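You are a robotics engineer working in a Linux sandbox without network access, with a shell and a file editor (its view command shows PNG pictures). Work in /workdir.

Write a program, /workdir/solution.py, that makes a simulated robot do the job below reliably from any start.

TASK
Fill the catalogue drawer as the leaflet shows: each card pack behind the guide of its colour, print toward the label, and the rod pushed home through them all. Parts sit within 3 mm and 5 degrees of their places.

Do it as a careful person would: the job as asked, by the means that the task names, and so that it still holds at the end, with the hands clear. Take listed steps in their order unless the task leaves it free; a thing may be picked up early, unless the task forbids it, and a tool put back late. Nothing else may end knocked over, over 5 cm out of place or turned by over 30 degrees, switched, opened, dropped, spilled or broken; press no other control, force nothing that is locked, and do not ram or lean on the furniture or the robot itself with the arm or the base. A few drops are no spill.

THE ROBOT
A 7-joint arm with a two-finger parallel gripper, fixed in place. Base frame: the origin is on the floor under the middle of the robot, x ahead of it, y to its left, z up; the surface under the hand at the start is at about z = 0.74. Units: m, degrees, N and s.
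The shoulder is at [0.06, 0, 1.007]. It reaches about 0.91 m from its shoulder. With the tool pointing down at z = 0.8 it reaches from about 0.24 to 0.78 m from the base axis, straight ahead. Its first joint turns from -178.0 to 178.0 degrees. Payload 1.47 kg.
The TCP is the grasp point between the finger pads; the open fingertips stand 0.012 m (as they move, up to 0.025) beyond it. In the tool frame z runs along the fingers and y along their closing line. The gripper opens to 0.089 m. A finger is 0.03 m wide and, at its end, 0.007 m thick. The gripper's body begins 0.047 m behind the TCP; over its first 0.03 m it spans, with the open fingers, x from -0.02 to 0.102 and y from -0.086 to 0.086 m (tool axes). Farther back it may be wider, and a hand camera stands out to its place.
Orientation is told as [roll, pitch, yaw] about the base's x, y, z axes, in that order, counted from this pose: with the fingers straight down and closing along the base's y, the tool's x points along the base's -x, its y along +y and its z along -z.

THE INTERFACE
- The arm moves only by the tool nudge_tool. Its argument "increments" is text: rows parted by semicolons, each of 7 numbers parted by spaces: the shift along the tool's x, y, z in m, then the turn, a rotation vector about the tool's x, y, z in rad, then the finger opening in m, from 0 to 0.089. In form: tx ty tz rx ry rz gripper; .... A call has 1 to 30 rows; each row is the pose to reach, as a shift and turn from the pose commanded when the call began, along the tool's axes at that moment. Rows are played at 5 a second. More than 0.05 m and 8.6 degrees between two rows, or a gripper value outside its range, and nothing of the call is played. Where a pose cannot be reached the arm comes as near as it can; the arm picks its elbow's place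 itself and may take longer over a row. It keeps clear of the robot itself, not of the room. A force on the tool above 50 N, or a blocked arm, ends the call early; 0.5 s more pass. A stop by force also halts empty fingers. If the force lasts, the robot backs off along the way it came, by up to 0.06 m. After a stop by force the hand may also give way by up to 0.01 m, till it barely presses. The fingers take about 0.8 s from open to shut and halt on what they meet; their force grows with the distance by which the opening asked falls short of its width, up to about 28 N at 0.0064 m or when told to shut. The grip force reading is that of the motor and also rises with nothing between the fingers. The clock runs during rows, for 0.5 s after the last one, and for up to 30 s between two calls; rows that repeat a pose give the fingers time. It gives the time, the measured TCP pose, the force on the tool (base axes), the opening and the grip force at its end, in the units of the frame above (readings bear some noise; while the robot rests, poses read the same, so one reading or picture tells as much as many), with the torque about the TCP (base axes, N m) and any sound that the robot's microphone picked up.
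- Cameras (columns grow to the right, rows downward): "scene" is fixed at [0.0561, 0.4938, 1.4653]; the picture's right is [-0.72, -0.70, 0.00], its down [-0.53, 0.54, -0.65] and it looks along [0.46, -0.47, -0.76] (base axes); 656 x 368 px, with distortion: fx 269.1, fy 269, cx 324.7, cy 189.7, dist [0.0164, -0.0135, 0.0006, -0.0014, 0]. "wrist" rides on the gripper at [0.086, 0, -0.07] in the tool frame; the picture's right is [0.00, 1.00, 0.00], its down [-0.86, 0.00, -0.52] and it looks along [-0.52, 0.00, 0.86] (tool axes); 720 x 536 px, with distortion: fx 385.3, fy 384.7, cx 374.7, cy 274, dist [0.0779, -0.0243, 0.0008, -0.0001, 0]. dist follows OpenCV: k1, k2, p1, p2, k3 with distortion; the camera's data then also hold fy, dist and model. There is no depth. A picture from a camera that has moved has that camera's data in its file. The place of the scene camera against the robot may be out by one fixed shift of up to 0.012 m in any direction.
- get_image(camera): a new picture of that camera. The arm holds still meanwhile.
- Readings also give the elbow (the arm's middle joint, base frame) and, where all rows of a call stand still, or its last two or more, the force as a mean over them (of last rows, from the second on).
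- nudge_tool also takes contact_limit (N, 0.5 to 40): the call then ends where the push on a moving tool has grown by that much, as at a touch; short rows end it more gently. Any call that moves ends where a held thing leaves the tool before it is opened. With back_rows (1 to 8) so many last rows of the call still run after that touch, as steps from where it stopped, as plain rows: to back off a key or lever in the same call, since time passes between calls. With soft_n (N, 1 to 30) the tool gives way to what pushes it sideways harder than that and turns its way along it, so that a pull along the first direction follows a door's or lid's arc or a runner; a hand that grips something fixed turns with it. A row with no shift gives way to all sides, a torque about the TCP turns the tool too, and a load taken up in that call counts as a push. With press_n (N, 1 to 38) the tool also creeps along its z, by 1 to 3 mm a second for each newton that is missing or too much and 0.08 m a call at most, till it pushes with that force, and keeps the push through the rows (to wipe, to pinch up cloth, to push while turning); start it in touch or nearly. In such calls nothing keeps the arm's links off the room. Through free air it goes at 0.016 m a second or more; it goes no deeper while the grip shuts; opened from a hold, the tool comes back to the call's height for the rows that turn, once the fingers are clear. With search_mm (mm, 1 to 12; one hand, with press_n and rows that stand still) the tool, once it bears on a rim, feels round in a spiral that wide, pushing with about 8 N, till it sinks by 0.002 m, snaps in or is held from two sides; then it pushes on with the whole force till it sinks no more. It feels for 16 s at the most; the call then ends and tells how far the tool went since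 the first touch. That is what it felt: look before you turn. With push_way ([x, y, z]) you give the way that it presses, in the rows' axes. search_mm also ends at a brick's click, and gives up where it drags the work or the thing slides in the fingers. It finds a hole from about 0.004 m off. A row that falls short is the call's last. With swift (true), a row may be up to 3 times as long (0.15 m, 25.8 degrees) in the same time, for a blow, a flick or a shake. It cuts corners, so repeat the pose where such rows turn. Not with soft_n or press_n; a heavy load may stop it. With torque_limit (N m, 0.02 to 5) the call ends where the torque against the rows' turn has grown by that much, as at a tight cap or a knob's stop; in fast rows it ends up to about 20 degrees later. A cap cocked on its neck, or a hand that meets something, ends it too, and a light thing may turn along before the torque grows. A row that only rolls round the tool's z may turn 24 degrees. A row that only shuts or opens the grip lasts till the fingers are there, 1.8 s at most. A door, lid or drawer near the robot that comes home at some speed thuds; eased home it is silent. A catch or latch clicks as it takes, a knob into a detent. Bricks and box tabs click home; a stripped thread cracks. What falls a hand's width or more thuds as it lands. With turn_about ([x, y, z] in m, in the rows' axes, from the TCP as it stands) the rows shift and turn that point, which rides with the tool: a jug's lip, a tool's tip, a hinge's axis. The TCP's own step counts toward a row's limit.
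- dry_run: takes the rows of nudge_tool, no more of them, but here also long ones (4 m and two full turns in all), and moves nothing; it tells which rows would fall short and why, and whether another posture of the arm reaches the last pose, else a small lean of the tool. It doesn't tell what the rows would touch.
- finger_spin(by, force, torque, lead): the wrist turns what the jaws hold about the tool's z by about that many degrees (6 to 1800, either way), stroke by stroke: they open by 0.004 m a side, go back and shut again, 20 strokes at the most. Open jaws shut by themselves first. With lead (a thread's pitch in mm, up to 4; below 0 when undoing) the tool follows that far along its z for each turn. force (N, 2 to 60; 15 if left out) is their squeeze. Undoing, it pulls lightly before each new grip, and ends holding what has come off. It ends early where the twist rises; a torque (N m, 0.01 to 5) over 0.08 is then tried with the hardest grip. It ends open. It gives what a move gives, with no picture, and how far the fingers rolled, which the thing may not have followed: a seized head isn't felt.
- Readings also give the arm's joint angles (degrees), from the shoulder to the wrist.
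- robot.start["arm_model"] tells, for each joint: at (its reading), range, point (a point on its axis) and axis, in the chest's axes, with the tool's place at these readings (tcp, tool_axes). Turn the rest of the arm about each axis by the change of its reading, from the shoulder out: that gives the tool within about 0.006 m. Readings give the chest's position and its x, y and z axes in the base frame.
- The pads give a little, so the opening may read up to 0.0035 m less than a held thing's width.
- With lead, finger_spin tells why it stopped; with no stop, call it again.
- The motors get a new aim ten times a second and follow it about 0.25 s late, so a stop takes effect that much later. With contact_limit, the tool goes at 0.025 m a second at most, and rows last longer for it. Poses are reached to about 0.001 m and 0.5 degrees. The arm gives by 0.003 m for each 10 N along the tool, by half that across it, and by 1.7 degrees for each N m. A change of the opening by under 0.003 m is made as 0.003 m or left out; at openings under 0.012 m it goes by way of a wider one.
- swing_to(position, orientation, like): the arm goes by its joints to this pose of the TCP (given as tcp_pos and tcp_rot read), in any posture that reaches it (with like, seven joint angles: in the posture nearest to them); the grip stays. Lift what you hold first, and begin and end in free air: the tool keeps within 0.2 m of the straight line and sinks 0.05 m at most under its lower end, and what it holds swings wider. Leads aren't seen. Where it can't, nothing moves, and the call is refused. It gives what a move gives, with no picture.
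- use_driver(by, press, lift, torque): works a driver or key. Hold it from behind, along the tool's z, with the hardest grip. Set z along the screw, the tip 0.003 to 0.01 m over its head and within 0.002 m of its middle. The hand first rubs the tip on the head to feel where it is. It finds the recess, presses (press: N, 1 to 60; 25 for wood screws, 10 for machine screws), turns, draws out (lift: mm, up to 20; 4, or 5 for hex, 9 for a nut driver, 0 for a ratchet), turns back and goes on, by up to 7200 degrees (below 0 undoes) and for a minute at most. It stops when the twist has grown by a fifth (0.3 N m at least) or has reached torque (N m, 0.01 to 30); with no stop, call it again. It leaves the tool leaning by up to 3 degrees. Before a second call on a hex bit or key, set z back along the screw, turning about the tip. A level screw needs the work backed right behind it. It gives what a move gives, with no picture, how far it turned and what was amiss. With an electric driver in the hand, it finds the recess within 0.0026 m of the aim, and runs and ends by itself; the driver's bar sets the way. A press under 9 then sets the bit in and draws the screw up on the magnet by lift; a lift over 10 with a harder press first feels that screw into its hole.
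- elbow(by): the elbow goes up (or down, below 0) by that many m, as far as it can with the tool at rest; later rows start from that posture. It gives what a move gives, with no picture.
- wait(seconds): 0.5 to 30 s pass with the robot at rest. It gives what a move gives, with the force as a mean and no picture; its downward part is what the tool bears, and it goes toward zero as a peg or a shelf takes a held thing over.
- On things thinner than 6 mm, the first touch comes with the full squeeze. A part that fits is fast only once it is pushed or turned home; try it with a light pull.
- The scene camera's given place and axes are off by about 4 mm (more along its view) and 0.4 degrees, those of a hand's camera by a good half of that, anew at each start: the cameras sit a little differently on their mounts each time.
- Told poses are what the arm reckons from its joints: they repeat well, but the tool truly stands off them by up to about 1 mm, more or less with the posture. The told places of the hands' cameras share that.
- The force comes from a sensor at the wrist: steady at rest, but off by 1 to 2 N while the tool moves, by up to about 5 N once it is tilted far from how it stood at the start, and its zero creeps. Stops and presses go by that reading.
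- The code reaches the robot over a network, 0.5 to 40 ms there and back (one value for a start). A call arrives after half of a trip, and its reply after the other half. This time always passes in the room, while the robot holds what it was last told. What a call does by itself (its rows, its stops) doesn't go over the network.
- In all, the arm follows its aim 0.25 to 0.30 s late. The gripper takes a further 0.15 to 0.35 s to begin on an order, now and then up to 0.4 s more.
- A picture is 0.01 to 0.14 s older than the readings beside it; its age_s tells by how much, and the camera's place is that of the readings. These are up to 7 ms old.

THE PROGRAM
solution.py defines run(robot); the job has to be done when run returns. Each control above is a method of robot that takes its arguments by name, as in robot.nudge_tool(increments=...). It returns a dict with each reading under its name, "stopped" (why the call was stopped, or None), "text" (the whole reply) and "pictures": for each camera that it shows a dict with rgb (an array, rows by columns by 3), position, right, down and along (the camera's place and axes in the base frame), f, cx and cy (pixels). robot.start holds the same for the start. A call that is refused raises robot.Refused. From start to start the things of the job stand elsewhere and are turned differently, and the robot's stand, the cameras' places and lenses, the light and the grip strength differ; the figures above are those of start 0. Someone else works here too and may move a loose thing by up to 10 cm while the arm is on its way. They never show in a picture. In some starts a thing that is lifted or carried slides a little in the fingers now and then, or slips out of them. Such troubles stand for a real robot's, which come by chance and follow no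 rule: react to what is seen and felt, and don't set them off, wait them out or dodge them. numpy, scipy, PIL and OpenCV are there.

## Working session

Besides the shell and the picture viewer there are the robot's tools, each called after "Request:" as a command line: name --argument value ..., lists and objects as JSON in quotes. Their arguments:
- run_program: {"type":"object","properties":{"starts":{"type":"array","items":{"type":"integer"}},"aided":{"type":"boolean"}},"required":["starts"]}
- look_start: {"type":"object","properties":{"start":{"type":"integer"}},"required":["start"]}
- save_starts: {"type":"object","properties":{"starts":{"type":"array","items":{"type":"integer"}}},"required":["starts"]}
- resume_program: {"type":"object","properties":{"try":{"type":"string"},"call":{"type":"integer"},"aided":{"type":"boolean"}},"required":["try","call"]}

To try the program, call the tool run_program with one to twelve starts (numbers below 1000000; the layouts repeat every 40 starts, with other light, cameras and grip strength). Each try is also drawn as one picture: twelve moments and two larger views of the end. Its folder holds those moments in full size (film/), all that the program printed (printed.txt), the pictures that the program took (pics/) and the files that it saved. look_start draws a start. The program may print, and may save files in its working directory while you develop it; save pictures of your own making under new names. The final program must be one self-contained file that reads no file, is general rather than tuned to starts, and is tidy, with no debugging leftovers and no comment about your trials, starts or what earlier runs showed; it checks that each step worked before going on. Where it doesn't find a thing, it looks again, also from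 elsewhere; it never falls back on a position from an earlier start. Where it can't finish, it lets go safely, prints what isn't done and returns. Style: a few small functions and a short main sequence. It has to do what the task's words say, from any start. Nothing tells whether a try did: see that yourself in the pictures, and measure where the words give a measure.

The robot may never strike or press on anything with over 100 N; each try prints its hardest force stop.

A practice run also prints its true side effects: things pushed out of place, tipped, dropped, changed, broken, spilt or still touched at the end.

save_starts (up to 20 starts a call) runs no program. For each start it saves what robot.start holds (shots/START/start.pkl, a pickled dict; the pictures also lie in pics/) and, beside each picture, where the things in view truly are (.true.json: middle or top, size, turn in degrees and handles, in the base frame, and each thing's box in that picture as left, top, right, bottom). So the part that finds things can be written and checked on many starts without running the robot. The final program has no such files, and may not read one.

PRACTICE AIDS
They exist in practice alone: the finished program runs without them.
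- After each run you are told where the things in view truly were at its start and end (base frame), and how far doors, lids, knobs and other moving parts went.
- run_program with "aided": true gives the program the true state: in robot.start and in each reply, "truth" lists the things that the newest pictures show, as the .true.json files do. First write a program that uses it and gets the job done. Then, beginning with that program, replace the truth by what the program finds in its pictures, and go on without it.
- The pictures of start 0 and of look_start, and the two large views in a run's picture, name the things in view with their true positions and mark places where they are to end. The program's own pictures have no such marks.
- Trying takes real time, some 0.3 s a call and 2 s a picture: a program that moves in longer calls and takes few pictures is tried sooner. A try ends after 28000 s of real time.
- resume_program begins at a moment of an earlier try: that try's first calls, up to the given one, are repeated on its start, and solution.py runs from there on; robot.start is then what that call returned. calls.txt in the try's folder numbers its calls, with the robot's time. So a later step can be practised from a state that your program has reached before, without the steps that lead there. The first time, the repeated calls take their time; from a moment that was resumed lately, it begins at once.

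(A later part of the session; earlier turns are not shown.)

```bash
cd /workdir/src; cat h_lost.py m_main.py
```

```text
from g_room import *

# ---------------------------------------------------------------- parts that have fallen or slid

RAYS = lattice(np.arange(-200, 200) / 200, np.arange(-150, 150) / 200, 1)[:, :, 0]


def evidence(view, part, things):
    """For each of the rays: how far it runs free, and whether it meets the part's colour (1), another (-1), or
    one that a known thing explains (0)."""
    rays, frames = RAYS[::2, ::2], [inv(thing.pose) @ view.pose for thing in things]
    depths = [(TABLE - view.pose[2, 3]) / np.minimum(rays @ view.pose[2, :3], -0.01)] + \
        [ranges(thing.solid, frame[:3, 3], rays @ frame[:3, :3].T) for thing, frame in zip(things, frames)]
    depth, owner = (np.kron(nearest(depths, 0), np.ones((2, 2))) for nearest in (np.min, np.argmin))
    cast = np.mean([thing.colour / PACKS[thing.name] for thing in things if thing.name in PACKS], 0)
    pixels, own = view.pixels(RAYS), np.log(np.add(IN_THE_OPEN[part.name], 5))
    shade, free = np.log(view.sample(pixels) / cast + 5), view.sample(pixels, view.free) > 0
    light, tint = shade.mean(2), own - own.mean()
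    error = shade - np.clip(shade @ tint / (tint @ tint), 0.9, 1.6)[..., None] * tint
    match = np.exp(-error.var(2) / 0.03 ** 2 / 2)
    dark = np.full(free.shape, own.mean() - 0.4 - 3 * np.linalg.norm(tint))
    for region in (free & (owner == number) for number in np.unique(owner[free])):
        if np.percentile(match[region], 30) > 0.4:
            dark[region] = np.percentile(light[region], 60) + 0.05
    return depth, free * (match * (1 + np.clip((light - dark) / 0.12, 0, 1)) - 1 - 0.1 * ('pack' in part.name))


def sights_of(part, views, things):
    return [(view, evidence(view, part, [thing for thing in things if thing is not part])) for view in views]


def votes(sight, points):
    """What the evidence of one view says about points in the camera's frame."""
    cells = np.clip(200 * points[..., :2] / points[..., 2:] + (200.5, 150.5), 0, (399, 299)).astype(int)
    depth, vote = (image[cells[..., 0], cells[..., 1]] for image in sight)
    return vote * (points[..., 2] < depth + 3)


def mean_votes(sights, points):
    return np.mean([votes(sight, apply(inv(view.pose), points)) for view, sight in sights], 0)


def coverage(size, view, sight, turns, places):
    """How much of the part's colour a box covers in a view, for many turns and places of its middle."""
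    steps = [(np.arange(count) + 0.5) * side / count - side / 2 for side, count in zip(size, size // 12 + 1)]
    axes, middles, total = view.pose[:3, :3].T @ turns.as_matrix(), apply(inv(view.pose), places), 0
    for axis in range(3):
        face, facing = cloud(*(0 if i == axis else steps[i] for i in range(3))), (axes[..., axis] * middles).sum(1)
        centres = middles - axes[..., axis] * np.sign(facing)[:, None] * size[axis] / 2
        total += votes(sight, face @ axes.transpose(0, 2, 1) + centres[:, None]).mean(1) * np.abs(facing) / size[axis]
    return total * size[0] * 300 ** 2 / middles[:, 2] ** 3 * (middles[:, 2] > 120)


def spread_out(points, turns, places):
    return points @ turns.as_matrix().swapaxes(-1, -2) + places[..., None, :]


def sunk(part, things, turns, places):
    """The share of a part that would lie inside the table, the drawer or a pack, for turns and places of its middle."""
    points = spread_out(cloud(0, (-0.46, -0.15, 0.15, 0.46), (-0.46, 0, 0.46)) * part.size, turns, places)
    within = [inside(np.add(thing.boxes[:5], 3 * (2.5, -2.5)), apply(inv(thing.pose), points))
              for thing in things if thing is not part and thing.name in ('drawer', *PACKS)]
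    return np.any([points[..., 2] < TABLE - 3, *within], 0).mean(-1)


def likely_poses(part, views, things, point):
    """The poses of a part's middle near a point that cover its colour best, found by a swarm of guesses."""
    sights, random = sights_of(part, views, things), np.random.default_rng(0)
    places = (*point[:2], TABLE) + random.uniform((-220, -220, 0), (220, 220, 170), (250000, 3))
    weights = np.maximum(mean_votes(sights, places), 0.02) ** 3
    places, turns = random.choice(places, 3000, p=weights / weights.sum()), Rotation.random(3000, random)
    scores = np.full(3000, -np.inf)
    for spread, count in zip(np.geomspace(25, 0.7, 200), np.geomspace(3000, 30, 200).astype(int)):
        noise = random.normal(size=(len(scores), 6)) * (random.random((len(scores), 6)) < 0.6)
        noise *= spread * np.exp(random.uniform(-1.5, 0.3, (len(scores), 1)))
        trial = turns * Rotation.from_rotvec(1.5 * noise[:, 3:], degrees=True), places + turns.apply(noise[:, :3])
        gained = np.mean([coverage(part.size, *sight, *trial) for sight in sights], 0)
        gained -= 0.3 * sunk(part, things, *trial) + abs(trial[1][:, 2] - TABLE) / 1500 * ('pack' in part.name)
        keep = np.argsort(-np.maximum(scores, gained))[:count]
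        keep += len(scores) * (gained > scores)[keep]
        turns, places = Rotation.concatenate([turns, trial[0]])[keep], np.vstack([places, trial[1]])[keep]
        scores = np.r_[scores, gained][keep]
    return list(map(placed, places[::8], turns[::8])), scores[0]


def marks_agree(part, views, things):
    """How well the views show the part's hole, and its title or tab, where they should be."""
    found = []
    for view, side in itertools.product(views, (1, -1)):
        points = apply(part.pose, cloud(side * (part.size[0] / 2 + 0.2), (-9, -1.2, 1.2, 9), 10))
        if view.sees(points, things).all():
            left, *middle, right = view.sample(view.project(points))
            found.append(min(np.linalg.norm(middle - (left + right) / 2, axis=1).min() / 0.1, 2) - 1)
        if 'pack' in part.name:
            found += [side * np.sign(contrast - 0.04) for contrast in print_contrast(part, side, [view], things)]
    return np.sum(found) / (len(found) + 1) + (2 * tab_shows(part, 0, views, things) if 'guide' in part.name else 0)


def fit_loose(part, views, things, point):
    """Finds a part that may lie any way. Its marks and its last pose tell apart the half turns that look alike."""
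    before, middle, body = part.pose, pose(z=part.size[2] / 2), Thing('body', part.boxes[:1], pose())
    others = [thing for thing in things if thing is not part]
    guesses, cover = likely_poses(part, views, things, point)

    def best_of(guesses):
        fits = []
        for guess in guesses:
            body.place = guess @ inv(middle)
            quality = fit(body, views, others + [body], (6, 6, 6, 5, 5, 5), (10, 6, 4, 3, 2))
            place = body.place @ middle
            fits.append((quality * 0.1 ** sunk(part, things, turn_of(place), place[:3, 3]), place))
        return max(fits, key=lambda result: result[0])

    def agreement(place):
        part.move_to(place)
        return marks_agree(part, views, things) + np.trace(before[:3, :3].T @ place[:3, :3]) / 4

    _, best = best_of(guesses + [before @ middle])
    quality, best = best_of(best @ pose(*step) for step in np.vstack([np.zeros(6), 8 * np.eye(6), -8 * np.eye(6)]))
    if abs(best[2, 0]) > 0.998 and abs(best[2, 3] - TABLE - part.size[0] / 2) < 2.5:
        best = pose(*best[:2, 3], TABLE + part.size[0] / 2, 0, 90, yaw_of(best @ pose(yaw=90)) - 90)
    half_turns = pose(), pose(roll=180), pose(pitch=180), pose(yaw=180)
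    part.move_to(max((best @ turn @ inv(middle) for turn in half_turns), key=agreement))
    log('LOCATED', part.name, round(quality, 2), round(cover, 2), part.pose[:3, 3], angles_of(part.pose))  # dbg
    return quality * (cover > 0.02)


def rod_shows(sights, turns, places):
    """The share of the rod's knob and shaft that the views show, for many turns and places."""
    points = np.vstack([cloud((2, 10, 18), (-5, 5), (-5, 5)), cloud(range(-260, 0, 16), (-1.2, 1.2), (-1.2, 1.2))])
    return (1 + mean_votes(sights, spread_out(points, turns, places)).mean(1)) / 2


def fit_loose_rod(rod, views, things, point):
    """Tries pairs of points that have the rod's colour in all views, one for its knob and one on its shaft."""
    sights, level = sights_of(rod, views, things), range(-240, 240, 3)
    places = (*point[:2], TABLE) + cloud(level, level, range(2, 130, 3))
    weights = np.maximum(mean_votes(sights, places), 0.02) ** 4
    knobs, others = np.random.default_rng(0).choice(places, (2, 20000), p=weights / weights.sum())
    x, y, z = (knobs - others).T
    turns = Rotation.from_euler('yz', np.column_stack([np.arctan2(-z, np.hypot(x, y)), np.arctan2(y, x)]))
    places = knobs - turns.apply((10, 0, 0))
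    shares = rod_shows(sights, turns, places) * ((places - turns.apply((272, 0, 0)))[:, 2] > TABLE)
    best = (shares > shares.max() - 0.03) & ((turns * turns[shares.argmax()].inv()).magnitude() < 0.1)
    rod.move_to(placed(places[best].mean(0), turns[best].mean()))
    log('LOCATED rod', round(shares.max(), 2), 0, rod.pose[:3, 3], angles_of(rod.pose))  # dbg
    return shares.max()


def fit_neighbours(desk, part, views):
    """Finds anew the things round a loose part, as they may have been pushed."""
    for thing in (desk.drawer, desk.rest, *desk.stands):
        if thing.meets(part.boxes, part.pose, 60):
            before = thing.pose
            fits = [(0.5, before), (best_fit(thing, views, desk.things) + 0.03, thing.pose),
                    (search_near(thing, views, desk.things, before), thing.pose)]
            thing.move_to(max(fits, key=lambda result: result[0])[1])
            if apart(before, thing.pose) > 2.5: log('AGAIN near', thing.name, (inv(before) @ thing.pose)[:2, 3])  # dbg


def locate(arm, desk, part):
    """Looks for a part from four sides, round where it was last and then round where it seems to be."""
    part.hand_over(None)
    last, point = part.pose, np.r_[part.middle[:2], TABLE + 50]
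    fit_part = fit_loose_rod if part is desk.rod else fit_loose
    for turn in (90, 70, 110, 50):
        sides = ((-turn, 30), (0, 30), (0, -20), (turn, 30))
        views = [view for heading, slant in sides
                 for view in arm.look(point, azimuth(pose(*point)) + heading, 340, slant)]
        part.move_to(last)
        quality = fit_part(part, views, desk.things, point) if len(views) > 1 else 0
        if quality > 0.4:
            fit_neighbours(desk, part, views)
        snap('located', arm, desk)  # dbg
        if quality > (0.55 if np.linalg.norm((part.middle - point)[:2]) < 80 else 0.85):
            return
        point = part.middle if quality > 0.3 else point
    raise Failed(f'the {part.name} has fallen and was not found again')


def loose_grips(part):
    """Grips on a part from all sides, on its faces and on its long edges: each with its width and how poor it is."""
    thickness, _, top = part.size
    for side, y in itertools.product((90, -90), (0, -25, 25, -48, 48) + (-66, 66) * ('guide' in part.name)):
        for z, lean in itertools.product((17, top / 2, top - 17, top_at(part, y) - 3), range(-180, 180, 15)):
            yield fingertips(0, y, z, side, lean) @ pose(z=10), thickness, abs(y) / 2 + max(z - 58, 0)
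        if any(tab[2] - 18 < y < tab[3] + 18 for tab in part.boxes[1:]):
            continue
        for face, lean, sink in itertools.product((90, -90), range(-45, 46, 15), (14, 10, 6, 3, 2, 1)):
            tips = fingertips(0, y, 15 * abs(np.sin(np.radians(lean))) - sink, side, lean) @ pose(z=shortening(top))
            yield pose(z=top / 2, pitch=face) @ tips, top, abs(y) / 2 + 40 - 2 * sink


def stances(arm, desk, part):
    """How a part can stand at the drawer's front, upright or on end: each way with how poor it is.

    From a good one it can be put in. From a poor one, a thick part can still be turned upright."""
    _, length, top = part.size
    on_end = [pose(z=length / 2, roll=roll) @ pose(z=-top / 2) for roll in (90, -90)]
    base, ways = (AGAINST_FRONT, on_end) if 'guide' in part.name else (ON_FRONT, on_end + [pose()])
    lies, found = part.pose, []
    for place in (base @ pose(yaw=yaw) @ way for way in ways for yaw in (0, 180)):
        part.move_to(desk.drawer.pose @ place)
        if plan_grip(arm, desk, part):
            found.append((place, 0))
        elif base is ON_FRONT and part.pose[:2, 2] @ part.pose[:2, 3] < -100:
            found.append((place, 200))
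    part.move_to(lies)
    return found


def plan_turn(arm, desk, part, ways):
    """A grip on a part that lies awkwardly, its width, and the stance that the part can be brought to; or None."""
    def effort(option):
        (grip, _, poor_grip), (place, poor_stance) = option
        return poor_grip + poor_stance + sum(60 * tool[2, 2] + max(abs(heading_of(tool) - azimuth(tool)) - 90, 0) / 4
                                             for tool in (part.pose @ grip, desk.drawer.pose @ place @ grip))

    grips = [grip for grip in loose_grips(part) if can_take(arm, desk, part, *grip[:2])]
    for (grip, width, _), (place, _) in ranked(itertools.product(grips, ways), effort, part.fumbles):
        tool = desk.drawer.pose @ place @ grip
        if tool[2, 2] < -0.15 and clear(tool, width + 10, desk.without(part)) and arm.reaches(tool, raised(tool, SWING)):
            return grip, width, place
    return None


def turn_up(arm, desk, part):
    """Takes a part that can't be put in as it lies, and stands it at the drawer's front. False if there is no way."""
    for view in arm.look(apply(desk.drawer.pose, (60, 0, 60))):
        stands_still(arm, desk, desk.drawer, view)
    plan = plan_turn(arm, desk, part, stances(arm, desk, part))
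    if plan:
        grip, width, place = plan
        log('REGRASP', width, angles_of(part.pose @ grip), angles_of(place))  # dbg
        if fetch(arm, part, grip, width):
            set_down(arm, desk, part, place)
    return plan is not None


def slides(arm, desk, part, sure):
    """The free, level shifts after which a part can be taken; then, unless they have to be sure, all others."""
    def meetings(shift, margin):
        return sum(thing.meets(part.boxes, pose(*step[:2], 14) @ lies, margin)
                   for thing in close for step in np.linspace(shift / 12, shift, 12)) / 3

    def helps(shift):
        part.move_to(pose(*shift) @ lies)
        plan = plan_turn(arm, desk, part, ways)
        part.move_to(lies)
        return plan is not None

    lies, ways = part.pose, stances(arm, desk, part)
    close = [thing for thing in desk.without(part) if thing.meets(part.boxes, lies, 160)]
    shifts = (apply(pose(yaw=yaw_of(lies @ pose(yaw=90)) + turn), (distance, 0, 0))
              for distance in (45, 90, 140) for turn in range(0, 360, 30))
    limit = min(desk.depth_on_table(part.middle), 10)
    shifts = ranked([shift for shift in shifts if desk.depth_on_table(part.middle + shift) > limit],
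                    lambda shift: 10 * meetings(shift, -2) + meetings(shift, 15), part.nudges)
    yield from (shift for shift in shifts if not meetings(shift, -2) and helps(0.85 * shift) and helps(shift))
    yield from () if sure else shifts


def nudge(arm, desk, part, shifts):
    """Draws a part by one of the shifts, with the shut fingertips on its upper face. False if there is no way."""
    upper = np.argmax(np.abs(part.pose[2, :3]))
    face = np.eye(3)[upper] * np.sign(part.pose[2, upper]) * part.size / 2
    point = apply(part.pose, face + (0, 0, part.size[2] / 2))
    tools = [fingertips(*point + (0, 0, 8), azimuth(part.pose) + turn, lean)
             for lean in (0, 12) for turn in (0, 45, -45, 90, -90, 135, -135)]
    for shift, tool in ((shift, tool) for shift in shifts for tool in tools):
        path = [pose(*share * shift) @ tool for share in (0, 0.5, 1)]
        if all(clear(place, 0, desk.without(part)) and arm.reaches(place, raised(place, 160)) for place in path):
            log('NUDGE', part.name, point, shift, angles_of(tool))  # dbg
            arm.opening, part.nudges = 0, part.nudges + 1
            arm.travel(pose(z=20) @ tool)
            if not arm.move(pose(z=-20) @ tool, step=3, contact_limit=2):
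                arm.move(pose(*shift) @ arm.aim, step=2, press_n=5, push_way=(-tool[2, :3]).tolist())
                log('   nudged', (arm.pose - path[2])[:3, 3], arm.state['force'], arm.state['text'].splitlines()[-1])  # dbg
            arm.aim = arm.pose
            arm.move(pose(z=40) @ arm.aim, step=10)
            return True
    return False


def see_rod(arm, desk):
    """Looks at the drawer's front, and then at the rod. Tells whether it lies on its rest."""
    rod, drawer = desk.rod, desk.drawer
    for _ in range(3):
        for view in arm.look(apply(drawer.pose, (90, 0, 60)), heading_of(drawer.pose @ rod_grip(0, 0)), 260, slant=20):
            stands_still(arm, desk, drawer, view)
        snap('front', arm, desk)  # dbg
        for view in arm.look(apply(rod.pose, (-100, 0, 0)), heading_of(rod.pose @ rod_grip(0, 0)), distance=260):
            if stands_still(arm, desk, desk.rest, view):
                place, shifts = desk.rest.pose @ ON_REST, cloud(range(-14, 40), 0, 0)
                shares = rod_shows(sights_of(rod, [view], desk.things), turn_of(place), apply(place, shifts))
                rod.place, quality = ON_REST @ pose(*shifts[shares.argmax()]), shares.max()
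                fit(rod, [view], desk.things, (0, 1, 0, 0, 0, 0.5))
                log('rod seen', round(quality, 2), rod.place[:3, 3], 't', arm.state['time_s'])  # dbg
                snap('rod', arm, desk)  # dbg
                return quality > 0.6
    return False


def recover_rod(arm, desk):
    """One attempt to bring the rod from where it has fallen back to its rest."""
    def effort(option):
        x, depth, roll, heading, lean, opening = option
        return abs(x + 90) / 3 - 3 * depth + abs(roll) + abs(lean) + heading / 10 - 3 * opening

    rod = desk.rod
    locate(arm, desk, rod)
    options = itertools.product(range(-30, -200, -20), (10, 6, 4, 2), ROLLS, (0, 180), (0, 15, -15), (20, 11))
    for x, depth, roll, heading, lean, opening in ranked(options, effort, rod.fumbles):
        grip = pose(roll=roll) @ fingertips(x, 0, -depth, heading, lean)
        if all(clear(tool, opening, desk.without(rod)) and arm.reaches(tool, raised(tool, 160))
               for tool in (rod.pose @ grip, backed(rod.pose @ grip, 35), desk.rest.pose @ ON_REST @ grip)):
            log('ROD grip', x, depth, roll, heading, lean, opening)  # dbg
            if take_rod(arm, rod, grip, opening):
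                put_back(arm, desk)
            return
    raise Failed('the rod cannot be taken as it lies')
from h_lost import *


# ---------------------------------------------------------------- the job

def let_go(arm, opening=0):
    """Lowers what the fingers hold until it bears on something, opens them, and lifts the hand clear."""
    with contextlib.suppress(Dropped):
        if arm.held:
            arm.move(pose(z=TABLE + 20 - arm.aim[2, 3]) @ arm.aim, step=5, contact_limit=3)
    arm.grip(min(max(arm.width + 10, opening), 89))
    arm.move(arm.lifted(arm.aim, SWING), step=15)


def covered(place, things, margin=0):
    """Tells whether something lies in or over a part's place."""
    return any(thing.meets([(0, 0, -60, 60, 5, 150)], place, margin) for thing in things)


def hems_in(arm, desk, other, part, margin):
    """Tells whether another part stands close to a loose one, and can be taken out of its stand."""
    return other.carrier in desk.stands and other.meets(part.boxes, part.pose, margin) and \
        not covered(other.pose, [part], -3) and plan_grip(arm, desk, other) is not None


def move_in(arm, desk, part, grip, lift):
    """One attempt to bring a part from where it is to its place."""
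    height = height_for(part)
    if (part.carrier is None or see_in_stand(arm, desk, part, grip)) and fetch(arm, part, grip, part.size[0]):
        arm.travel(raised(hold_at(desk, part), height), height)
        if not put(arm, desk, part, lift):
            put_aside(arm, desk, part)


def fill_in(arm, desk, part):
    """Puts a part into the drawer and checks it; after a mishap, looks where it is and goes on from there.

    Returns False if the part has to wait until its neighbours are out of the way."""
    nudged_at = []
    for attempt in range(12):
        if covered(desk.drawer.pose @ place_of(part.name), desk.without(part)):
            break
        if attempt or part.carrier is None:
            locate(arm, desk, part)
        shift = offset(desk, part)
        try:
            if np.linalg.norm(shift[:3, 3]) < 12 and np.trace(shift[:3, :3]) > 2.9:
                part.carrier, part.place = desk.drawer, place_of(part.name)
            elif plan := plan_grip(arm, desk, part):
                move_in(arm, desk, part, *plan)
            elif part.carrier:
                break
            elif not turn_up(arm, desk, part):
                stuck = any(apart(part.pose, place) < 4 for place in nudged_at)
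                sure = nudged_at or any(hems_in(arm, desk, other, part, 25) for other in desk.things)
                if stuck or not nudge(arm, desk, part, slides(arm, desk, part, sure)):
                    break
                nudged_at.append(part.pose)
        except Failed as failure:
            log('FAILED', failure)  # dbg
            if part.carrier is arm:
                part.hand_over(None)
            let_go(arm, part.size[0] + 14)
        if part.carrier is desk.drawer and (is_seated(arm, desk, part) or press_down(arm, desk, part)):
            return True
    log('WAIT', part.name)  # dbg
    return False


def fill_in_next(arm, desk, parts):
    """Puts in the first of the parts, or else another, above all one that is in its way. Returns that part."""
    first, *others = parts
    if fill_in(arm, desk, first):
        return first
    others.sort(key=lambda other: apart(other.pose, first.pose) if hems_in(arm, desk, other, first, 90) else np.inf)
    for part in others + [first, first]:
        if fill_in(arm, desk, part):
            return part
    raise Failed(f'the {first.name} cannot be taken as it lies')


def thread_rod(arm, desk):
    """Puts the rod through the filled drawer. If it catches or falls, begins again from its rest."""
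    for _ in range(8):
        try:
            if desk.rod.carrier is None or not see_rod(arm, desk):
                recover_rod(arm, desk)
                continue
            plan = plan_rod(arm, desk) or plan_rod(arm, desk, desk.stands, give=3)
            log('rod plan', plan)  # dbg
            if plan is None:
                push_aside(arm, desk)
                continue
            lean, first_roll, roll = plan
            if take_rod(arm, desk.rod, rod_grip(first_roll, lean)):
                if depth := insert_rod(arm, desk, lean, roll - first_roll):
                    return push_rod(arm, desk, depth, lean, roll)
                put_back(arm, desk)
        except Failed as failure:
            log('FAILED', failure)  # dbg
            if desk.rod.carrier is desk.drawer:
                raise
            desk.rod.hand_over(None)
            let_go(arm, 20)
    raise Failed('the rod does not go in')


def run(robot):
    arm = Arm(robot)
    to_do = ['follower', *(f'{colour} {kind}' for colour in TABS for kind in ('guide', 'pack'))]
    try:
        desk = find_everything(arm)
        snap('survey', arm, desk)  # dbg
        make_room(arm, desk)
        while to_do:
            to_do.remove(fill_in_next(arm, desk, [desk.part(name) for name in to_do]).name)
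        thread_rod(arm, desk)
        print('The drawer is filled and the rod is home.')
    except (Failed, robot.Refused) as failure:
        print(f'Stopped, as {failure}. Not in place:', ', '.join(to_do + ['rod']))
        snap('failed', arm, desk)  # dbg
        arm.picture(); robot.get_image(camera='scene')  # dbg
    let_go(arm)
```

```bash
cd /workdir; cat tmp/sum.sh; tmp/sum.sh 042 80 96 | grep -v "^PRESSED\|^$" | cut -c1-260
```

```text
#!/bin/bash
# usage: sum.sh batch maxlines start...
b=$1; n=$2; shift 2
for s in "$@"; do echo "== $s"; awk '/LOCATED/{l=1} / grip \[/{if(l){sub(/.* grip/,"GRIP"); sub(/ t .*/,""); print}; l=0; next} /CAUGHT|DROPPED|PRESSED|LOCATED|REGRASP|SET DOWN|NUDGE|gripped 7|AGAIN|FORCED|beside -?[24]|corner [A-Za-z]* -?0.45|ROD|WAIT|FAILED|PUSH/' /workdir/runs/${b}_start$s/log.txt | sed 's/ chest.*//; s/  */ /g; s/forced release//; s/SET DOWN.*\[.* \(-\?[0-9.]*\) \?\] \[.*/down \1/; s/\(\[\| \)\(-\?[0-9]\{2,3\}\|-\?[1-9]\|-0\)\.[0-9]\?/\1\2/g; s/\[ /[/g; s/ \+\]/]/g; s/  */ /g' | cut -c1-78 | awk '/^(FORCED|DROPPED|AGAIN|NUDGE|PRESSED|ROD|WAIT|FAILED|PUSH)/{printf "\n%s",$0; f=/^FORCED/; next} /^CAUGHT/{if(f) printf " | C %s",$NF; else printf "\n%s",$0; f=0; next} {sub(/LOCATED [a-z]*( guide| pack)?/,"LOC"); printf " | %s",$0}' | grep -v "^AGAIN drawer 0.[0-9]* \[-\?[01]" | head -$n; done
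== 96
AGAIN guide stand 0.85 [-0 -1] 1
AGAIN guide stand 0.82 [-0 -4] 2
FORCED purple guide 7
DROPPED [634 -185 949] 308
FAILED a part slipped out of the fingers | LOC 0.87 0.5 [648 -308 741] [-178 -90 0.] | REGRASP 75 [180 -15 -88] [-90 -12 180] | GRIP [-5 -23 37] [-90 0. 75] | LOC 0.88 0.53 [648 -308 743] [-150 -86 -28]
NUDGE purple guide [686 -307 742] [1 -90 0.] [180 -12 -25] | LOC 0.89 0.5 [652 -389 741] [-178 -90 0.] | REGRASP 75 [180 -45 -88] [-90 -12 180] | GRIP [3 5 37] [-90 0. 45] |  gripped 72 0.7 [-1, -0, 3] | LOC 0.86 0.5 [654 -390 741] [-178 -90 0.] | REGRASP 75 [
FAILED the arm could not get there | LOC 0.93 0.5 [654 -379 741] [176 -90 0.] | REGRASP 75 [180 -30 -93] [-90 -12 180] | GRIP [-1 -21 37] [-90 -0 60] |  gripped 75 16 [-1, -0, 2]
DROPPED stopped in row 3: [693 -348 869] 860
FAILED a part slipped out of the fingers | LOC 0.85 0.51 [657 -370 741] [174 -90 0.]
NUDGE purple guide [694 -374 742] [-18 41 0.] [180 -12 -29] | LOC 0.89 0.52 [641 -334 741] [173 -90 0.] | REGRASP 75 [180 -15 -96] [-90 -12 180] | GRIP [-5 -46 37] [-90 0. 75] | LOC 0.87 0.52 [641 -333 741] [173 -90 0.] | REGRASP 75 [-180 -15 -96] [-90 -12 180
WAIT purple guide | LOC 0.85 0.5 [641 -334 741] [173 -90 0.]
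WAIT purple guide | GRIP [0. 0. 48] [180 0. 90] |  corner True 0.45 0.3 | LOC 0.9 0.51 [641 -334 741] [173 -90 0.]
WAIT purple guide | GRIP [0. 0. 39] [180 0. 90] |  corner True 0.45 -1 | LOC 0.93 0.5 [641 -334 741] [173 -90 0.]
AGAIN near guide stand [-2 2]
WAIT purple guide | GRIP [0. 0. 39] [180 0. 90] | LOC 0.95 0.52 [641 -334 741] [173 -90 0.]
NUDGE purple guide [679 -338 742] [44 -4 0.] [180 -12 -27] | LOC 0.8 0.56 [679 -338 741] [174 -90 0.]
WAIT purple guide | GRIP [0. 0. 39] [180 -40 90]
FORCED green guide 14
DROPPED [672 -163 908] 1493.5
FAILED a part slipped out of the fingers | LOC 0.41 0.01 [686 -159 848] [-3 -3 -82] | LOC 0.42 0.02 [689 -163 928] [-179 1 -83] | LOC 0.4 0.01 [682 -164 850] [-4 -7 -82] | LOC 0.68 0.0 [906 -113 814] [-97 21 -137]
```

```bash
cd /workdir; awk '/FORCED purple/{p=1} p' runs/042_start96/log.txt | cut -c1-150 | head -90; ls runs/042_start96 runs/042_start96/film
```

```text
FORCED purple guide 7
DROPPED forced release [ 634.2 -185.1  949.6] 308.6 chest position
FAILED a part slipped out of the fingers
LOCATED purple guide 0.87 0.5 [ 648.3 -308.6  741. ] [-178.4  -90.     0. ]
   drawer 0.91 [ 0.3 -0.1] 0.1
REGRASP 75 [180.  -15.  -88.4] [-90. -12. 180.]
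purple guide grip [ -5.6 -23.   37.5] [-90.   0.  75.] t 351.2
  swing True [-7.4, 43.6, -23.8, 52.7, 2.8, 79.5, 64.2] [-19.2  45.6   0.   46.3 -14.1  82.9  70.3]
  stop row 13: the force on th [ 0.2  0.4 -8.2] [-1.5, -1.1, 1.6]
  swing True [-48.3, 6.5, 22.0, 119.3, -2.1, 14.8, -1.3] [-26.3   7.5   0.  117.6   5.3  15.   -6.8]
LOCATED purple guide 0.88 0.53 [ 648.8 -308.1  743.1] [-150.9  -86.3  -28.1]
   drawer 0.92 [-0.   0.1] 0.0
NUDGE purple guide [ 686.2 -307.4  742. ] [  1.5 -90.    0. ] [180.  -12.  -25.4]
  stop row 12: the force on th [ -0.6   0.2 -13.1] [0.1, -1.1, 0.8]
   nudged [ 1.3  1.1 -7.1] [-0.3, 0.7, 4.5] chest axes: [[1.0, 0.0, 0.0001], [0.0, 1.0, -0.0001], [-0.0001, 0.0001, 1.0]]
LOCATED purple guide 0.89 0.5 [ 652.4 -389.9  741. ] [-178.4  -90.     0. ]
   drawer 0.92 [ 0. -0.] -0.0
REGRASP 75 [180.  -45.  -88.4] [-90. -12. 180.]
purple guide grip [ 3.2  5.4 37.5] [-90.   0.  45.] t 485.1
  swing True [-7.2, 42.9, -22.2, 65.6, -30.7, 57.9, 80.1] [-20.1  43.9   0.   60.4 -46.6  64.7  85. ]
   gripped 72.5 0.7 [-1.8, -0.5, 3.0]
  swing True [-42.5, 47.8, 23.9, 46.1, -18.8, 68.8, 4.0] [-31.9  49.8   0.   40.1   0.9  70.1  -2.6]
LOCATED purple guide 0.86 0.5 [ 654.4 -390.3  741. ] [-178.5  -90.     0. ]
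   drawer 0.91 [ 0.1 -0.2] 0.0
REGRASP 75 [180.  -45.  -88.5] [-90. -12. 180.]
purple guide grip [ 4.2  5.4 37.5] [-90.   0.  45.] t 549.0
  swing True [-7.0, 43.9, -22.9, 64.1, -29.6, 58.8, 79.5] [-20.   44.6   0.   59.2 -46.5  65.1  84.8]
   gripped 71.7 0.2 [-0.2, -0.3, 1.2]
  swing True [-42.0, 49.0, 23.9, 44.0, -19.1, 69.7, 4.0] [-31.8  51.8   0.   36.6   0.9  71.6  -2.6]
LOCATED purple guide 0.95 0.49 [ 654.8 -390.3  741. ] [-178.6  -90.     0. ]
   drawer 0.9 [-0.2  0.1] 0.0
REGRASP 75 [180.  -30.  -88.6] [-90. -12. 180.]
purple guide grip [-1.2  3.9 37.5] [-90.  -0.  60.] t 612.3
  swing True [-14.2, 51.6, -21.5, 43.9, -10.4, 72.6, 64.7] [-23.   54.8   0.   35.9 -27.8  77.5  68.9]
   gripped 72.0 1.1 [-0.7, -1.3, 2.2]
  swing True [-41.0, 48.2, 21.4, 45.0, -17.2, 68.8, 3.6] [-31.8  52.    0.   36.2   0.9  71.8  -2.6]
LOCATED purple guide 0.87 0.5 [ 656.5 -390.3  741. ] [-178.7  -90.     0. ]
   drawer 0.94 [0.1 0. ] -0.0
REGRASP 75 [180.  -45.  -88.7] [-90. -12. 180.]
purple guide grip [ 4.2  5.4 37.5] [-90.   0.  45.] t 678.8
  swing True [-4.1, 45.3, -28.2, 63.6, -25.2, 58.0, 77.9] [-19.9  45.4   0.   57.9 -46.3  65.7  84.5]
   gripped 72.0 0.3 [-0.1, -0.3, 1.5]
  swing True [-42.2, 49.4, 25.3, 43.6, -20.4, 69.8, 4.6] [-31.8  53.2   0.   34.    0.9  72.8  -2.6]
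LOCATED purple guide 0.95 0.5 [ 656.9 -390.2  741. ] [-178.8  -90.     0. ]
   drawer 0.9 [0.1 0.1] -0.0
REGRASP 75 [180.   30.   91.2] [-90. -12. 180.]
purple guide grip [-1.2  3.8 37.5] [  90.    0. -120.] t 743.1
  stop  [  18.1 -116.8   -9.4] [-0.5, -0.5, -0.2]
  swing False [-23.0, 55.6, 0.7, 24.7, -1.4, 100.1, -62.5] [ -22.8   56.9    0.    32.1  -27.7   79.1 -111.5]
   gripped 75.6 17.8 [-0.9, 0.1, 1.3]
  stop  [ -4.2 148.   -3.4] [-0.5, -0.2, -0.5]
  swing False [-23.0, 60.8, 3.1, 23.9, -29.0, 86.3, -108.6] [ -1.5  30.2   0.   81.7 -51.6  69.5 101.4]
  stop  [ -5.  192.5  -4. ] [-0.5, -0.4, -0.6]
FAILED the arm could not get there
  stop row 20: the force on th [-0.4 -0.1 -1.2] [-0.4, -0.2, 0.2]
  stop  [  8.2 -10.9  44.8] [-0.6, -0.2, -0.3]
  swing False [-22.9, 60.4, 0.7, 27.6, -26.1, 84.7, -104.9] [-31.4  48.6   0.   42.1   0.9  69.2  -2.6]
LOCATED purple guide 0.93 0.5 [ 654.5 -379.8  741. ] [176.1 -90.    0. ]
   drawer 0.92 [-0.1 -0.1] -0.0
REGRASP 75 [180.  -30.  -93.9] [-90. -12. 180.]
purple guide grip [ -1.2 -21.1  37.5] [-90.  -0.  60.] t 822.5
   gripped 75.3 16.9 [-1.1, -0.1, 2.6]
DROPPED stopped in row 3:  [ 693.5 -348.4  869.4] 860.8 chest axes: [[
FAILED a part slipped out of the fingers
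LOCATED purple guide 0.85 0.51 [ 657.6 -370.7  741. ] [174. -90.   0.]
   drawer 0.89 [-0.3  0.1] 0.0
NUDGE purple guide [ 694.8 -374.6  742. ] [-18.3  41.1   0. ] [180.  -12.  -29.4]
  stop row 12: the force on th [ -0.8   0.1 -12.8] [-0.3, -0.2, 0.6]
   nudged [ 0.6 -2.5 -6.9] [-0.3, -1.3, 3.2] chest axes: [[1.0, 0.0, 0.0001], [0.0, 1.0, 0.0], [-0.0001, 0.0, 1.0]]
LOCATED purple guide 0.89 0.52 [ 641.7 -334.   741. ] [173.6 -90.    0. ]
   drawer 0.92 [ 0.6 -0.1] 0.2
REGRASP 75 [180.  -15.  -96.4] [-90. -12. 180.]
purple guide grip [ -5.6 -46.   37.5] [-90.   0.  75.] t 949.4
  stop row 13: the force on th [ 0.2 -0.5 -8. ] [-0.9, 0.2, 0.4]
LOCATED purple guide 0.87 0.52 [ 641.9 -333.8  741. ] [173.3 -90.    0. ]
  swing True [-35.1, 8.2, 22.4, 108.5, -4.6, 35.8, 2.0] [-13.8   9.3   0.  106.3   1.1  36.4  -2. ]
   drawer 0.92 [0.5 0.1] 0.2
REGRASP 75 [-180.   -15.   -96.7] [-90. -12. 180.]
purple guide grip [ -4.6 -46.   37.5] [-90.   0.  75.] t 1007.0
  stop row 13: the force on th [-0.6 -0.1 -7.3] [-0.8, 0.1, 0.6]
WAIT purple guide
   guide stand 0.62 [-0.2  0.3] -0.1
   part 0.88
orange guide grip [ 0.  0. 39.] [180.   0.  90.] t 1053.0
   gripped 2.0 24.8 [-0.2, -0.4, 0.2]
   drawer 0.85 [-0.7  0.8] -0.1
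   hand True [-0.1  0.   0. ] [0.  0.  0.1]
  stop row 7: the force on the [3.1 0.1 0.1] [-1.0, -0.3, -0.3]
   corner True 0 1.3
   down [-0.3  1.7  1.3] [-0.4  0.2  0.1] [-0.6, -0.4, 0.1]
runs/042_start96:
calls.txt
colours.pkl
film
film.png
log.txt
pics
printed.txt
snaps.pkl
solution.py

runs/042_start96/film:
00_0s.png
01_37s.png
02_110s.png
03_163s.png
04_227s.png
05_317s.png
06_448s.png
07_646s.png
08_976s.png
09_1230s.png
10_1483s.png
11_1599s.png
```

```bash
cd /workdir/tmp; cat lv.py; python lv.py 042_start96 -4
```

```text
# usage: lv.py run k  -> the 4 views of the k-th 'located' snap (negative from the end) with overlay of loose parts
from dbg import *
from d_job import Desk
run=sys.argv[1]; P=pics(run); S=pickle.load(open(f'/workdir/runs/{run}/snaps.pkl','rb'))
i=[n for n,s in enumerate(S) if s[0]=='located'][int(sys.argv[2])]
desk,tag,count,mount,tool,width=load_desk(run,i,Desk)
loose=[t for t in desk.things if t.carrier is None and (t.name.split()[-1] in('guide','pack','follower','rod'))]
ims=[draw(View(P[c],mount,width),desk.things,loose,s=1,mask=False) for c in range(count-3,count+1)]
cv2.imwrite('/workdir/tmp/a.png',np.vstack([np.hstack(ims[:2]),np.hstack(ims[2:])]))
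```

View /workdir/tmp/a.png

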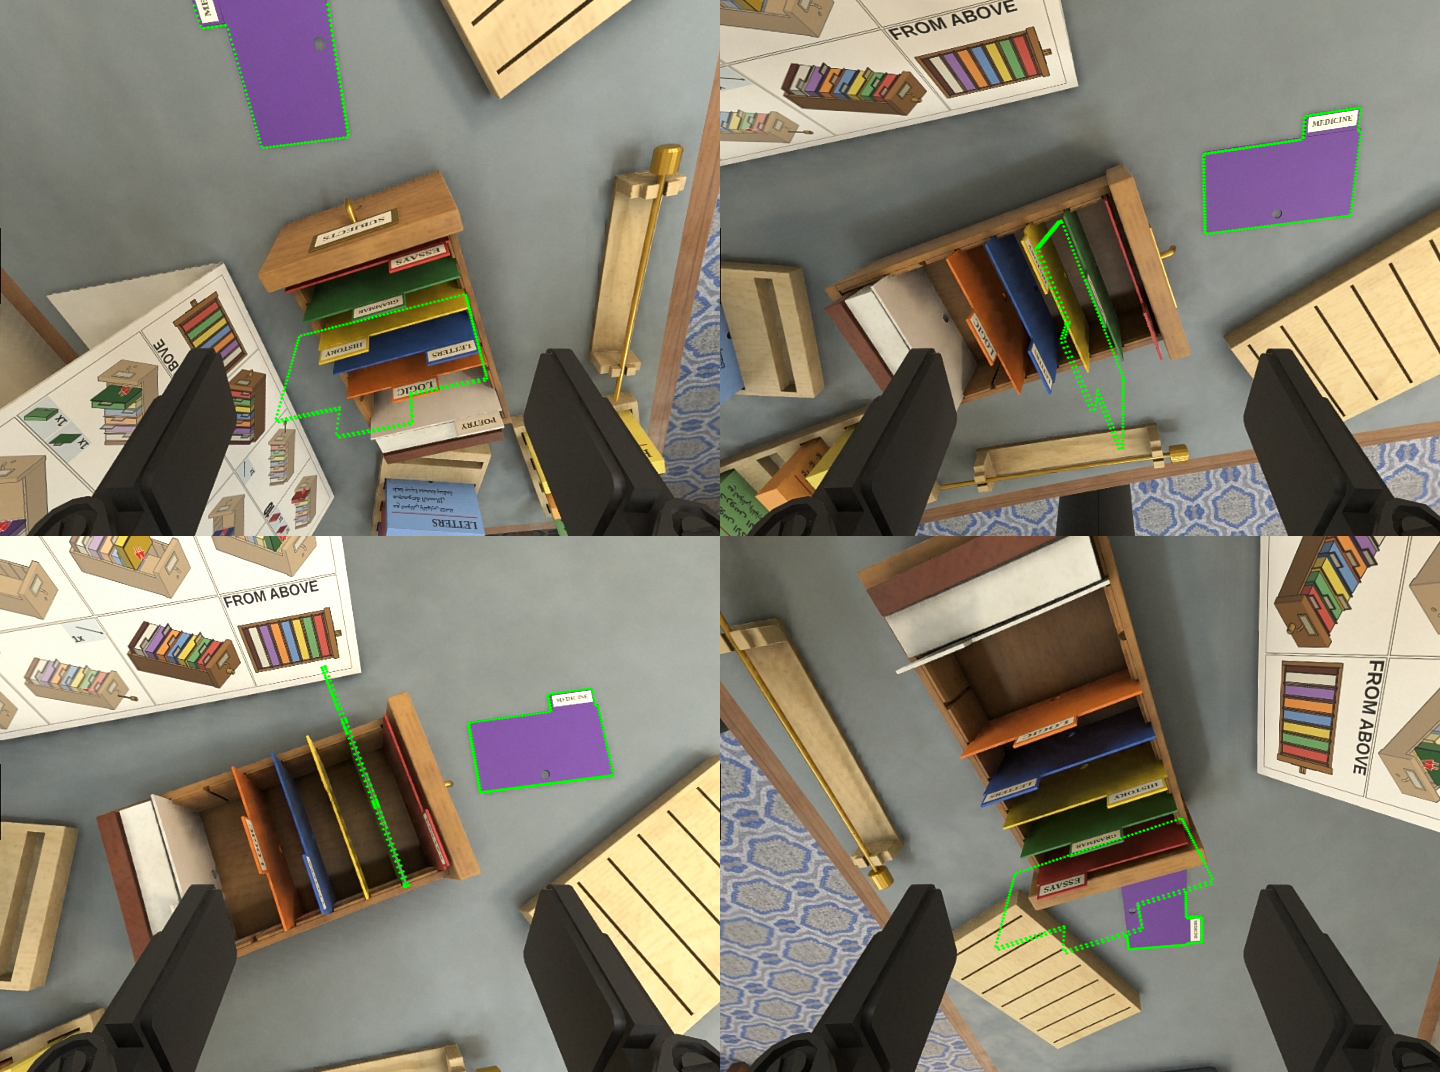

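```bash
cd /workdir; for d in runs/03[2-9]_* runs/04*; do awk -v d=$d '/REGRASP 75/{r=$0} /guide grip/{g=1; gl=$0; sw=0} /swing/{sw=1} /pack grip|follower grip/{g=0} /gripped 7/{if(g) print d, sw, r, gl, $0}' $d/log.txt 2>/dev/null; done | sed 's/runs\///; s/  */ /g; s/REGRASP 75//; s/\[ *-\?[0-9]*\. -\?12\. .\{0,5\}\]//; s/ t [0-9.]*//' | cut -c1-170
```

```text
032_start118 0  [179.9 -30.3 -22.5]  purple guide grip [-2.2 3.9 37.5] [-90. -0. 60.] gripped 75.9 18.8 [-0.4, 0.1, 0.4]
032_start122 1  [179.2 15.3 174.2]  white guide grip [ 4.6 -46. 37.5] [-90. 0. -75.] gripped 72.4 1.7 [-2.5, -0.6, 4.2]
032_start122 0  [179.1 15.3 174. ]  white guide grip [ 4.6 -46. 37.5] [-90. 0. -75.] gripped 72.4 2.2 [-1.3, -1.2, 3.5]
032_start122 0  [179.1 15.3 173.3]  white guide grip [ 4.6 -46. 37.5] [-90. 0. -75.] gripped 72.8 2.2 [-1.3, -1.4, 4.4]
032_start122 0  [179.2 15.3 173.3]  white guide grip [ 4.6 -46. 37.5] [-90. 0. -75.] gripped 72.4 2.4 [-0.7, -1.7, 3.0]
032_start122 0  [179.1 15.3 173. ]  white guide grip [ 4.6 -46. 37.5] [-90. 0. -75.] gripped 72.8 2.4 [-1.8, -1.7, 3.9]
032_start122 0  [179.2 15.3 172.8]  white guide grip [ 4.6 -46. 37.5] [-90. 0. -75.] gripped 72.8 2.2 [-1.6, -1.8, 3.6]
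032_start122 0  [179.2 15.2 172.6]  white guide grip [ 4.6 -46. 37.5] [-90. 0. -75.] gripped 72.8 2.3 [-1.5, -1.6, 3.6]
032_start122 0  [179.2 15.2 172.5]  white guide grip [ 4.6 -46. 37.5] [-90. 0. -75.] gripped 72.8 2.5 [-1.0, -1.6, 3.3]
032_start122 0  [179.2 15.2 172.2]  white guide grip [ 4.6 -46. 37.5] [-90. 0. -75.] gripped 72.8 2.3 [-1.9, -2.3, 3.7]
032_start122 0  [179. 15.3 172. ]  white guide grip [ 4.6 -46. 37.5] [-90. 0. -75.] gripped 72.8 2.7 [-1.7, -2.1, 3.7]
032_start122 0  [179.1 15.3 171.8]  white guide grip [ 4.6 -46. 37.5] [-90. 0. -75.] gripped 72.8 2.4 [-1.8, -2.2, 4.1]
032_start122 0  [179.1 15.3 171.7]  white guide grip [ 4.6 -46. 37.5] [-90. 0. -75.] gripped 72.8 2.1 [-1.7, -2.1, 3.6]
032_start122 0  [179.1 15.4 171.5]  white guide grip [ 4.6 -46. 37.5] [-90. 0. -75.] gripped 72.8 2.5 [-1.6, -2.0, 4.2]
033_start20 0  [175.5 -6.9 2.1]  white guide grip [-2.2 3.9 37.5] [-90. -0. 60.] gripped 76.0 19.0 [0.8, 0.2, -0.3]
033_start4 0  [-178.2 -29.4 -19.6]  green guide grip [ 0.2 -44.1 37.5] [ 90. 0. 120.] gripped 71.6 1.4 [-0.5, -1.3, 0.3]
033_start4 1  [-178.2 -44.6 -19.3]  green guide grip [ -4.2 -42.6 37.5] [ 90. -0. 135.] gripped 71.6 0.1 [-0.2, -0.9, -0.3]
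033_start4 0  [-178.4 -29.7 -26.3]  green guide grip [ 0.2 -44.1 37.5] [ 90. 0. 120.] gripped 72.5 1.4 [-1.2, -1.4, 2.9]
033_start4 0  [-178.5 -29.5 -26.5]  green guide grip [ 0.2 -44.1 37.5] [ 90. 0. 120.] gripped 71.9 1.4 [-1.5, -1.7, 2.9]
033_start4 0  [-178.6 -29.6 -27.5]  green guide grip [ 0.2 -44.1 37.5] [ 90. 0. 120.] gripped 71.9 0.9 [-1.0, -1.3, 3.1]
033_start4 0  [-179.5 -29.7 -33.3]  green guide grip [ 0.2 -44.1 37.5] [ 90. 0. 120.] gripped 76.0 17.3 [-0.6, -0.6, 0.5]
033_start4 0  [161.4 30.5 -11.6]  red guide grip [-1.2 44.1 37.5] [-90. 0. 120.] gripped 76.0 18.4 [0.6, 0.0, 0.3]
033_start7 0  [179.7 -44.5 -42.1]  purple guide grip [ 2.2 5.4 37.5] [-90. 0. 45.] gripped 76.0 18.7 [-1.0, -1.3, -0.3]
035_start212 1  [-180. 15.2 153.7]  purple guide grip [-6.6 2. 37.5] [ 90. -0. -105.] gripped 75.9 18.5 [0.3, -0.2, -0.2]
040_start209 0  [-177.7 5.6 -18.7]  orange guide grip [ 9.2 62.2 37.5] [90. 0. 60.] gripped 75.6 16.1 [0.5, -0.8, 0.0]
040_start209 1  [180. -45. -10.8]  yellow guide grip [ -3.2 -42.6 37.5] [ 90. -0. 135.] gripped 75.9 18.4 [-0.3, -1.3, 3.7]
040_start225 1  [-151.3 -31.5 -33.3]  purple guide grip [ 4.2 5.4 37.5] [-90. 0. 45.] gripped 76.0 18.2 [-0.6, 0.8, -0.8]
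040_start225 0  [180. 15. -26.9]  white guide grip [ 5.6 23. 37.5] [90. -0. 75.] gripped 76.0 18.1 [-1.3, 1.1, 3.7]
040_start225 1  [180. -45. -4.1]  green guide grip [ 3.2 -42.6 37.5] [-90. 0. 45.] gripped 76.0 18.4 [-0.7, 1.2, 3.3]
040_start228 1  [-153.4 26.8 -144.4]  purple guide grip [ -5.2 -21.1 37.5] [ 90. 0. -120.] gripped 76.0 18.3 [-2.6, 0.2, 1.3]
040_start232 0  [-156.6 -13.5 -27.7]  orange guide grip [ -4.8 -42.6 37.5] [-90. 0. 45.] gripped 76.0 21.4 [0.0, 0.1, 0.4]
040_start233 1  [157.8 -42.1 23.4]  white guide grip [ 3.2 5.4 37.5] [-90. 0. 45.] gripped 75.9 18.7 [-0.2, -0.7, 1.0]
040_start233 0  [180. -45. -21.9]  orange guide grip [ 3.2 -42.6 37.5] [-90. 0. 45.] gripped 75.9 17.8 [1.1, -1.7, 3.2]
040_start235 0  [176.5 30.2 -21.8]  green guide grip [-4.8 42.6 37.5] [-90. 0. 135.] gripped 75.9 18.7 [1.0, 0.6, 0.5]
040_start235 0  [176.8 30. -22. ]  green guide grip [-4.8 42.6 37.5] [-90. 0. 135.] gripped 75.9 18.4 [0.9, 0.3, 0.8]
042_start205 0  [180. -45. -21.1]  yellow guide grip [ 3.2 -42.6 37.5] [-90. 0. 45.] gripped 76.2 18.0 [-1.8, 0.9, 3.4]
042_start205 0  [180. -45. -21.]  yellow guide grip [ 3.2 -42.6 37.5] [-90. 0. 45.] gripped 76.2 18.4 [-0.1, -0.4, 2.8]
042_start212 0  [-180. 30. 73.2]  purple guide grip [ -1.2 -44.1 37.5] [ 90. 0. -120.] gripped 75.9 17.6 [1.5, -0.7, 2.0]
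042_start212 0  [-175.5 6.2 -6.7]  orange guide grip [ 1.2 44.1 37.5] [90. 0. 60.] gripped 75.9 18.3 [-3.0, -1.4, 0.4]
042_start230 0  [-155. -13.1 -21.1]  white guide grip [-4.8 53.4 37.5] [-90. 0. 45.] gripped 76.0 18.5 [0.3, -0.5, 0.2]
042_start230 0  [179.4 4. -81.7]  white guide grip [ 2.2 5.4 37.5] [ 90. 0. -135.] gripped 76.0 18.3 [0.2, -0.3, 0.4]
042_start96 1  [180. -45. -88.4]  purple guide grip [ 3.2 5.4 37.5] [-90. 0. 45.] gripped 72.5 0.7 [-1.8, -0.5, 3.0]
042_start96 1  [180. -45. -88.5]  purple guide grip [ 4.2 5.4 37.5] [-90. 0. 45.] gripped 71.7 0.2 [-0.2, -0.3, 1.2]
042_start96 1  [180. -30. -88.6]  purple guide grip [-1.2 3.9 37.5] [-90. -0. 60.] gripped 72.0 1.1 [-0.7, -1.3, 2.2]
042_start96 1  [180. -45. -88.7]  purple guide grip [ 4.2 5.4 37.5] [-90. 0. 45.] gripped 72.0 0.3 [-0.1, -0.3, 1.5]
042_start96 1  [180. 30. 91.2]  purple guide grip [-1.2 3.8 37.5] [ 90. 0. -120.] gripped 75.6 17.8 [-0.9, 0.1, 1.3]
042_start96 0  [180. -30. -93.9]  purple guide grip [ -1.2 -21.1 37.5] [-90. -0. 60.] gripped 75.3 16.9 [-1.1, -0.1, 2.6]
```

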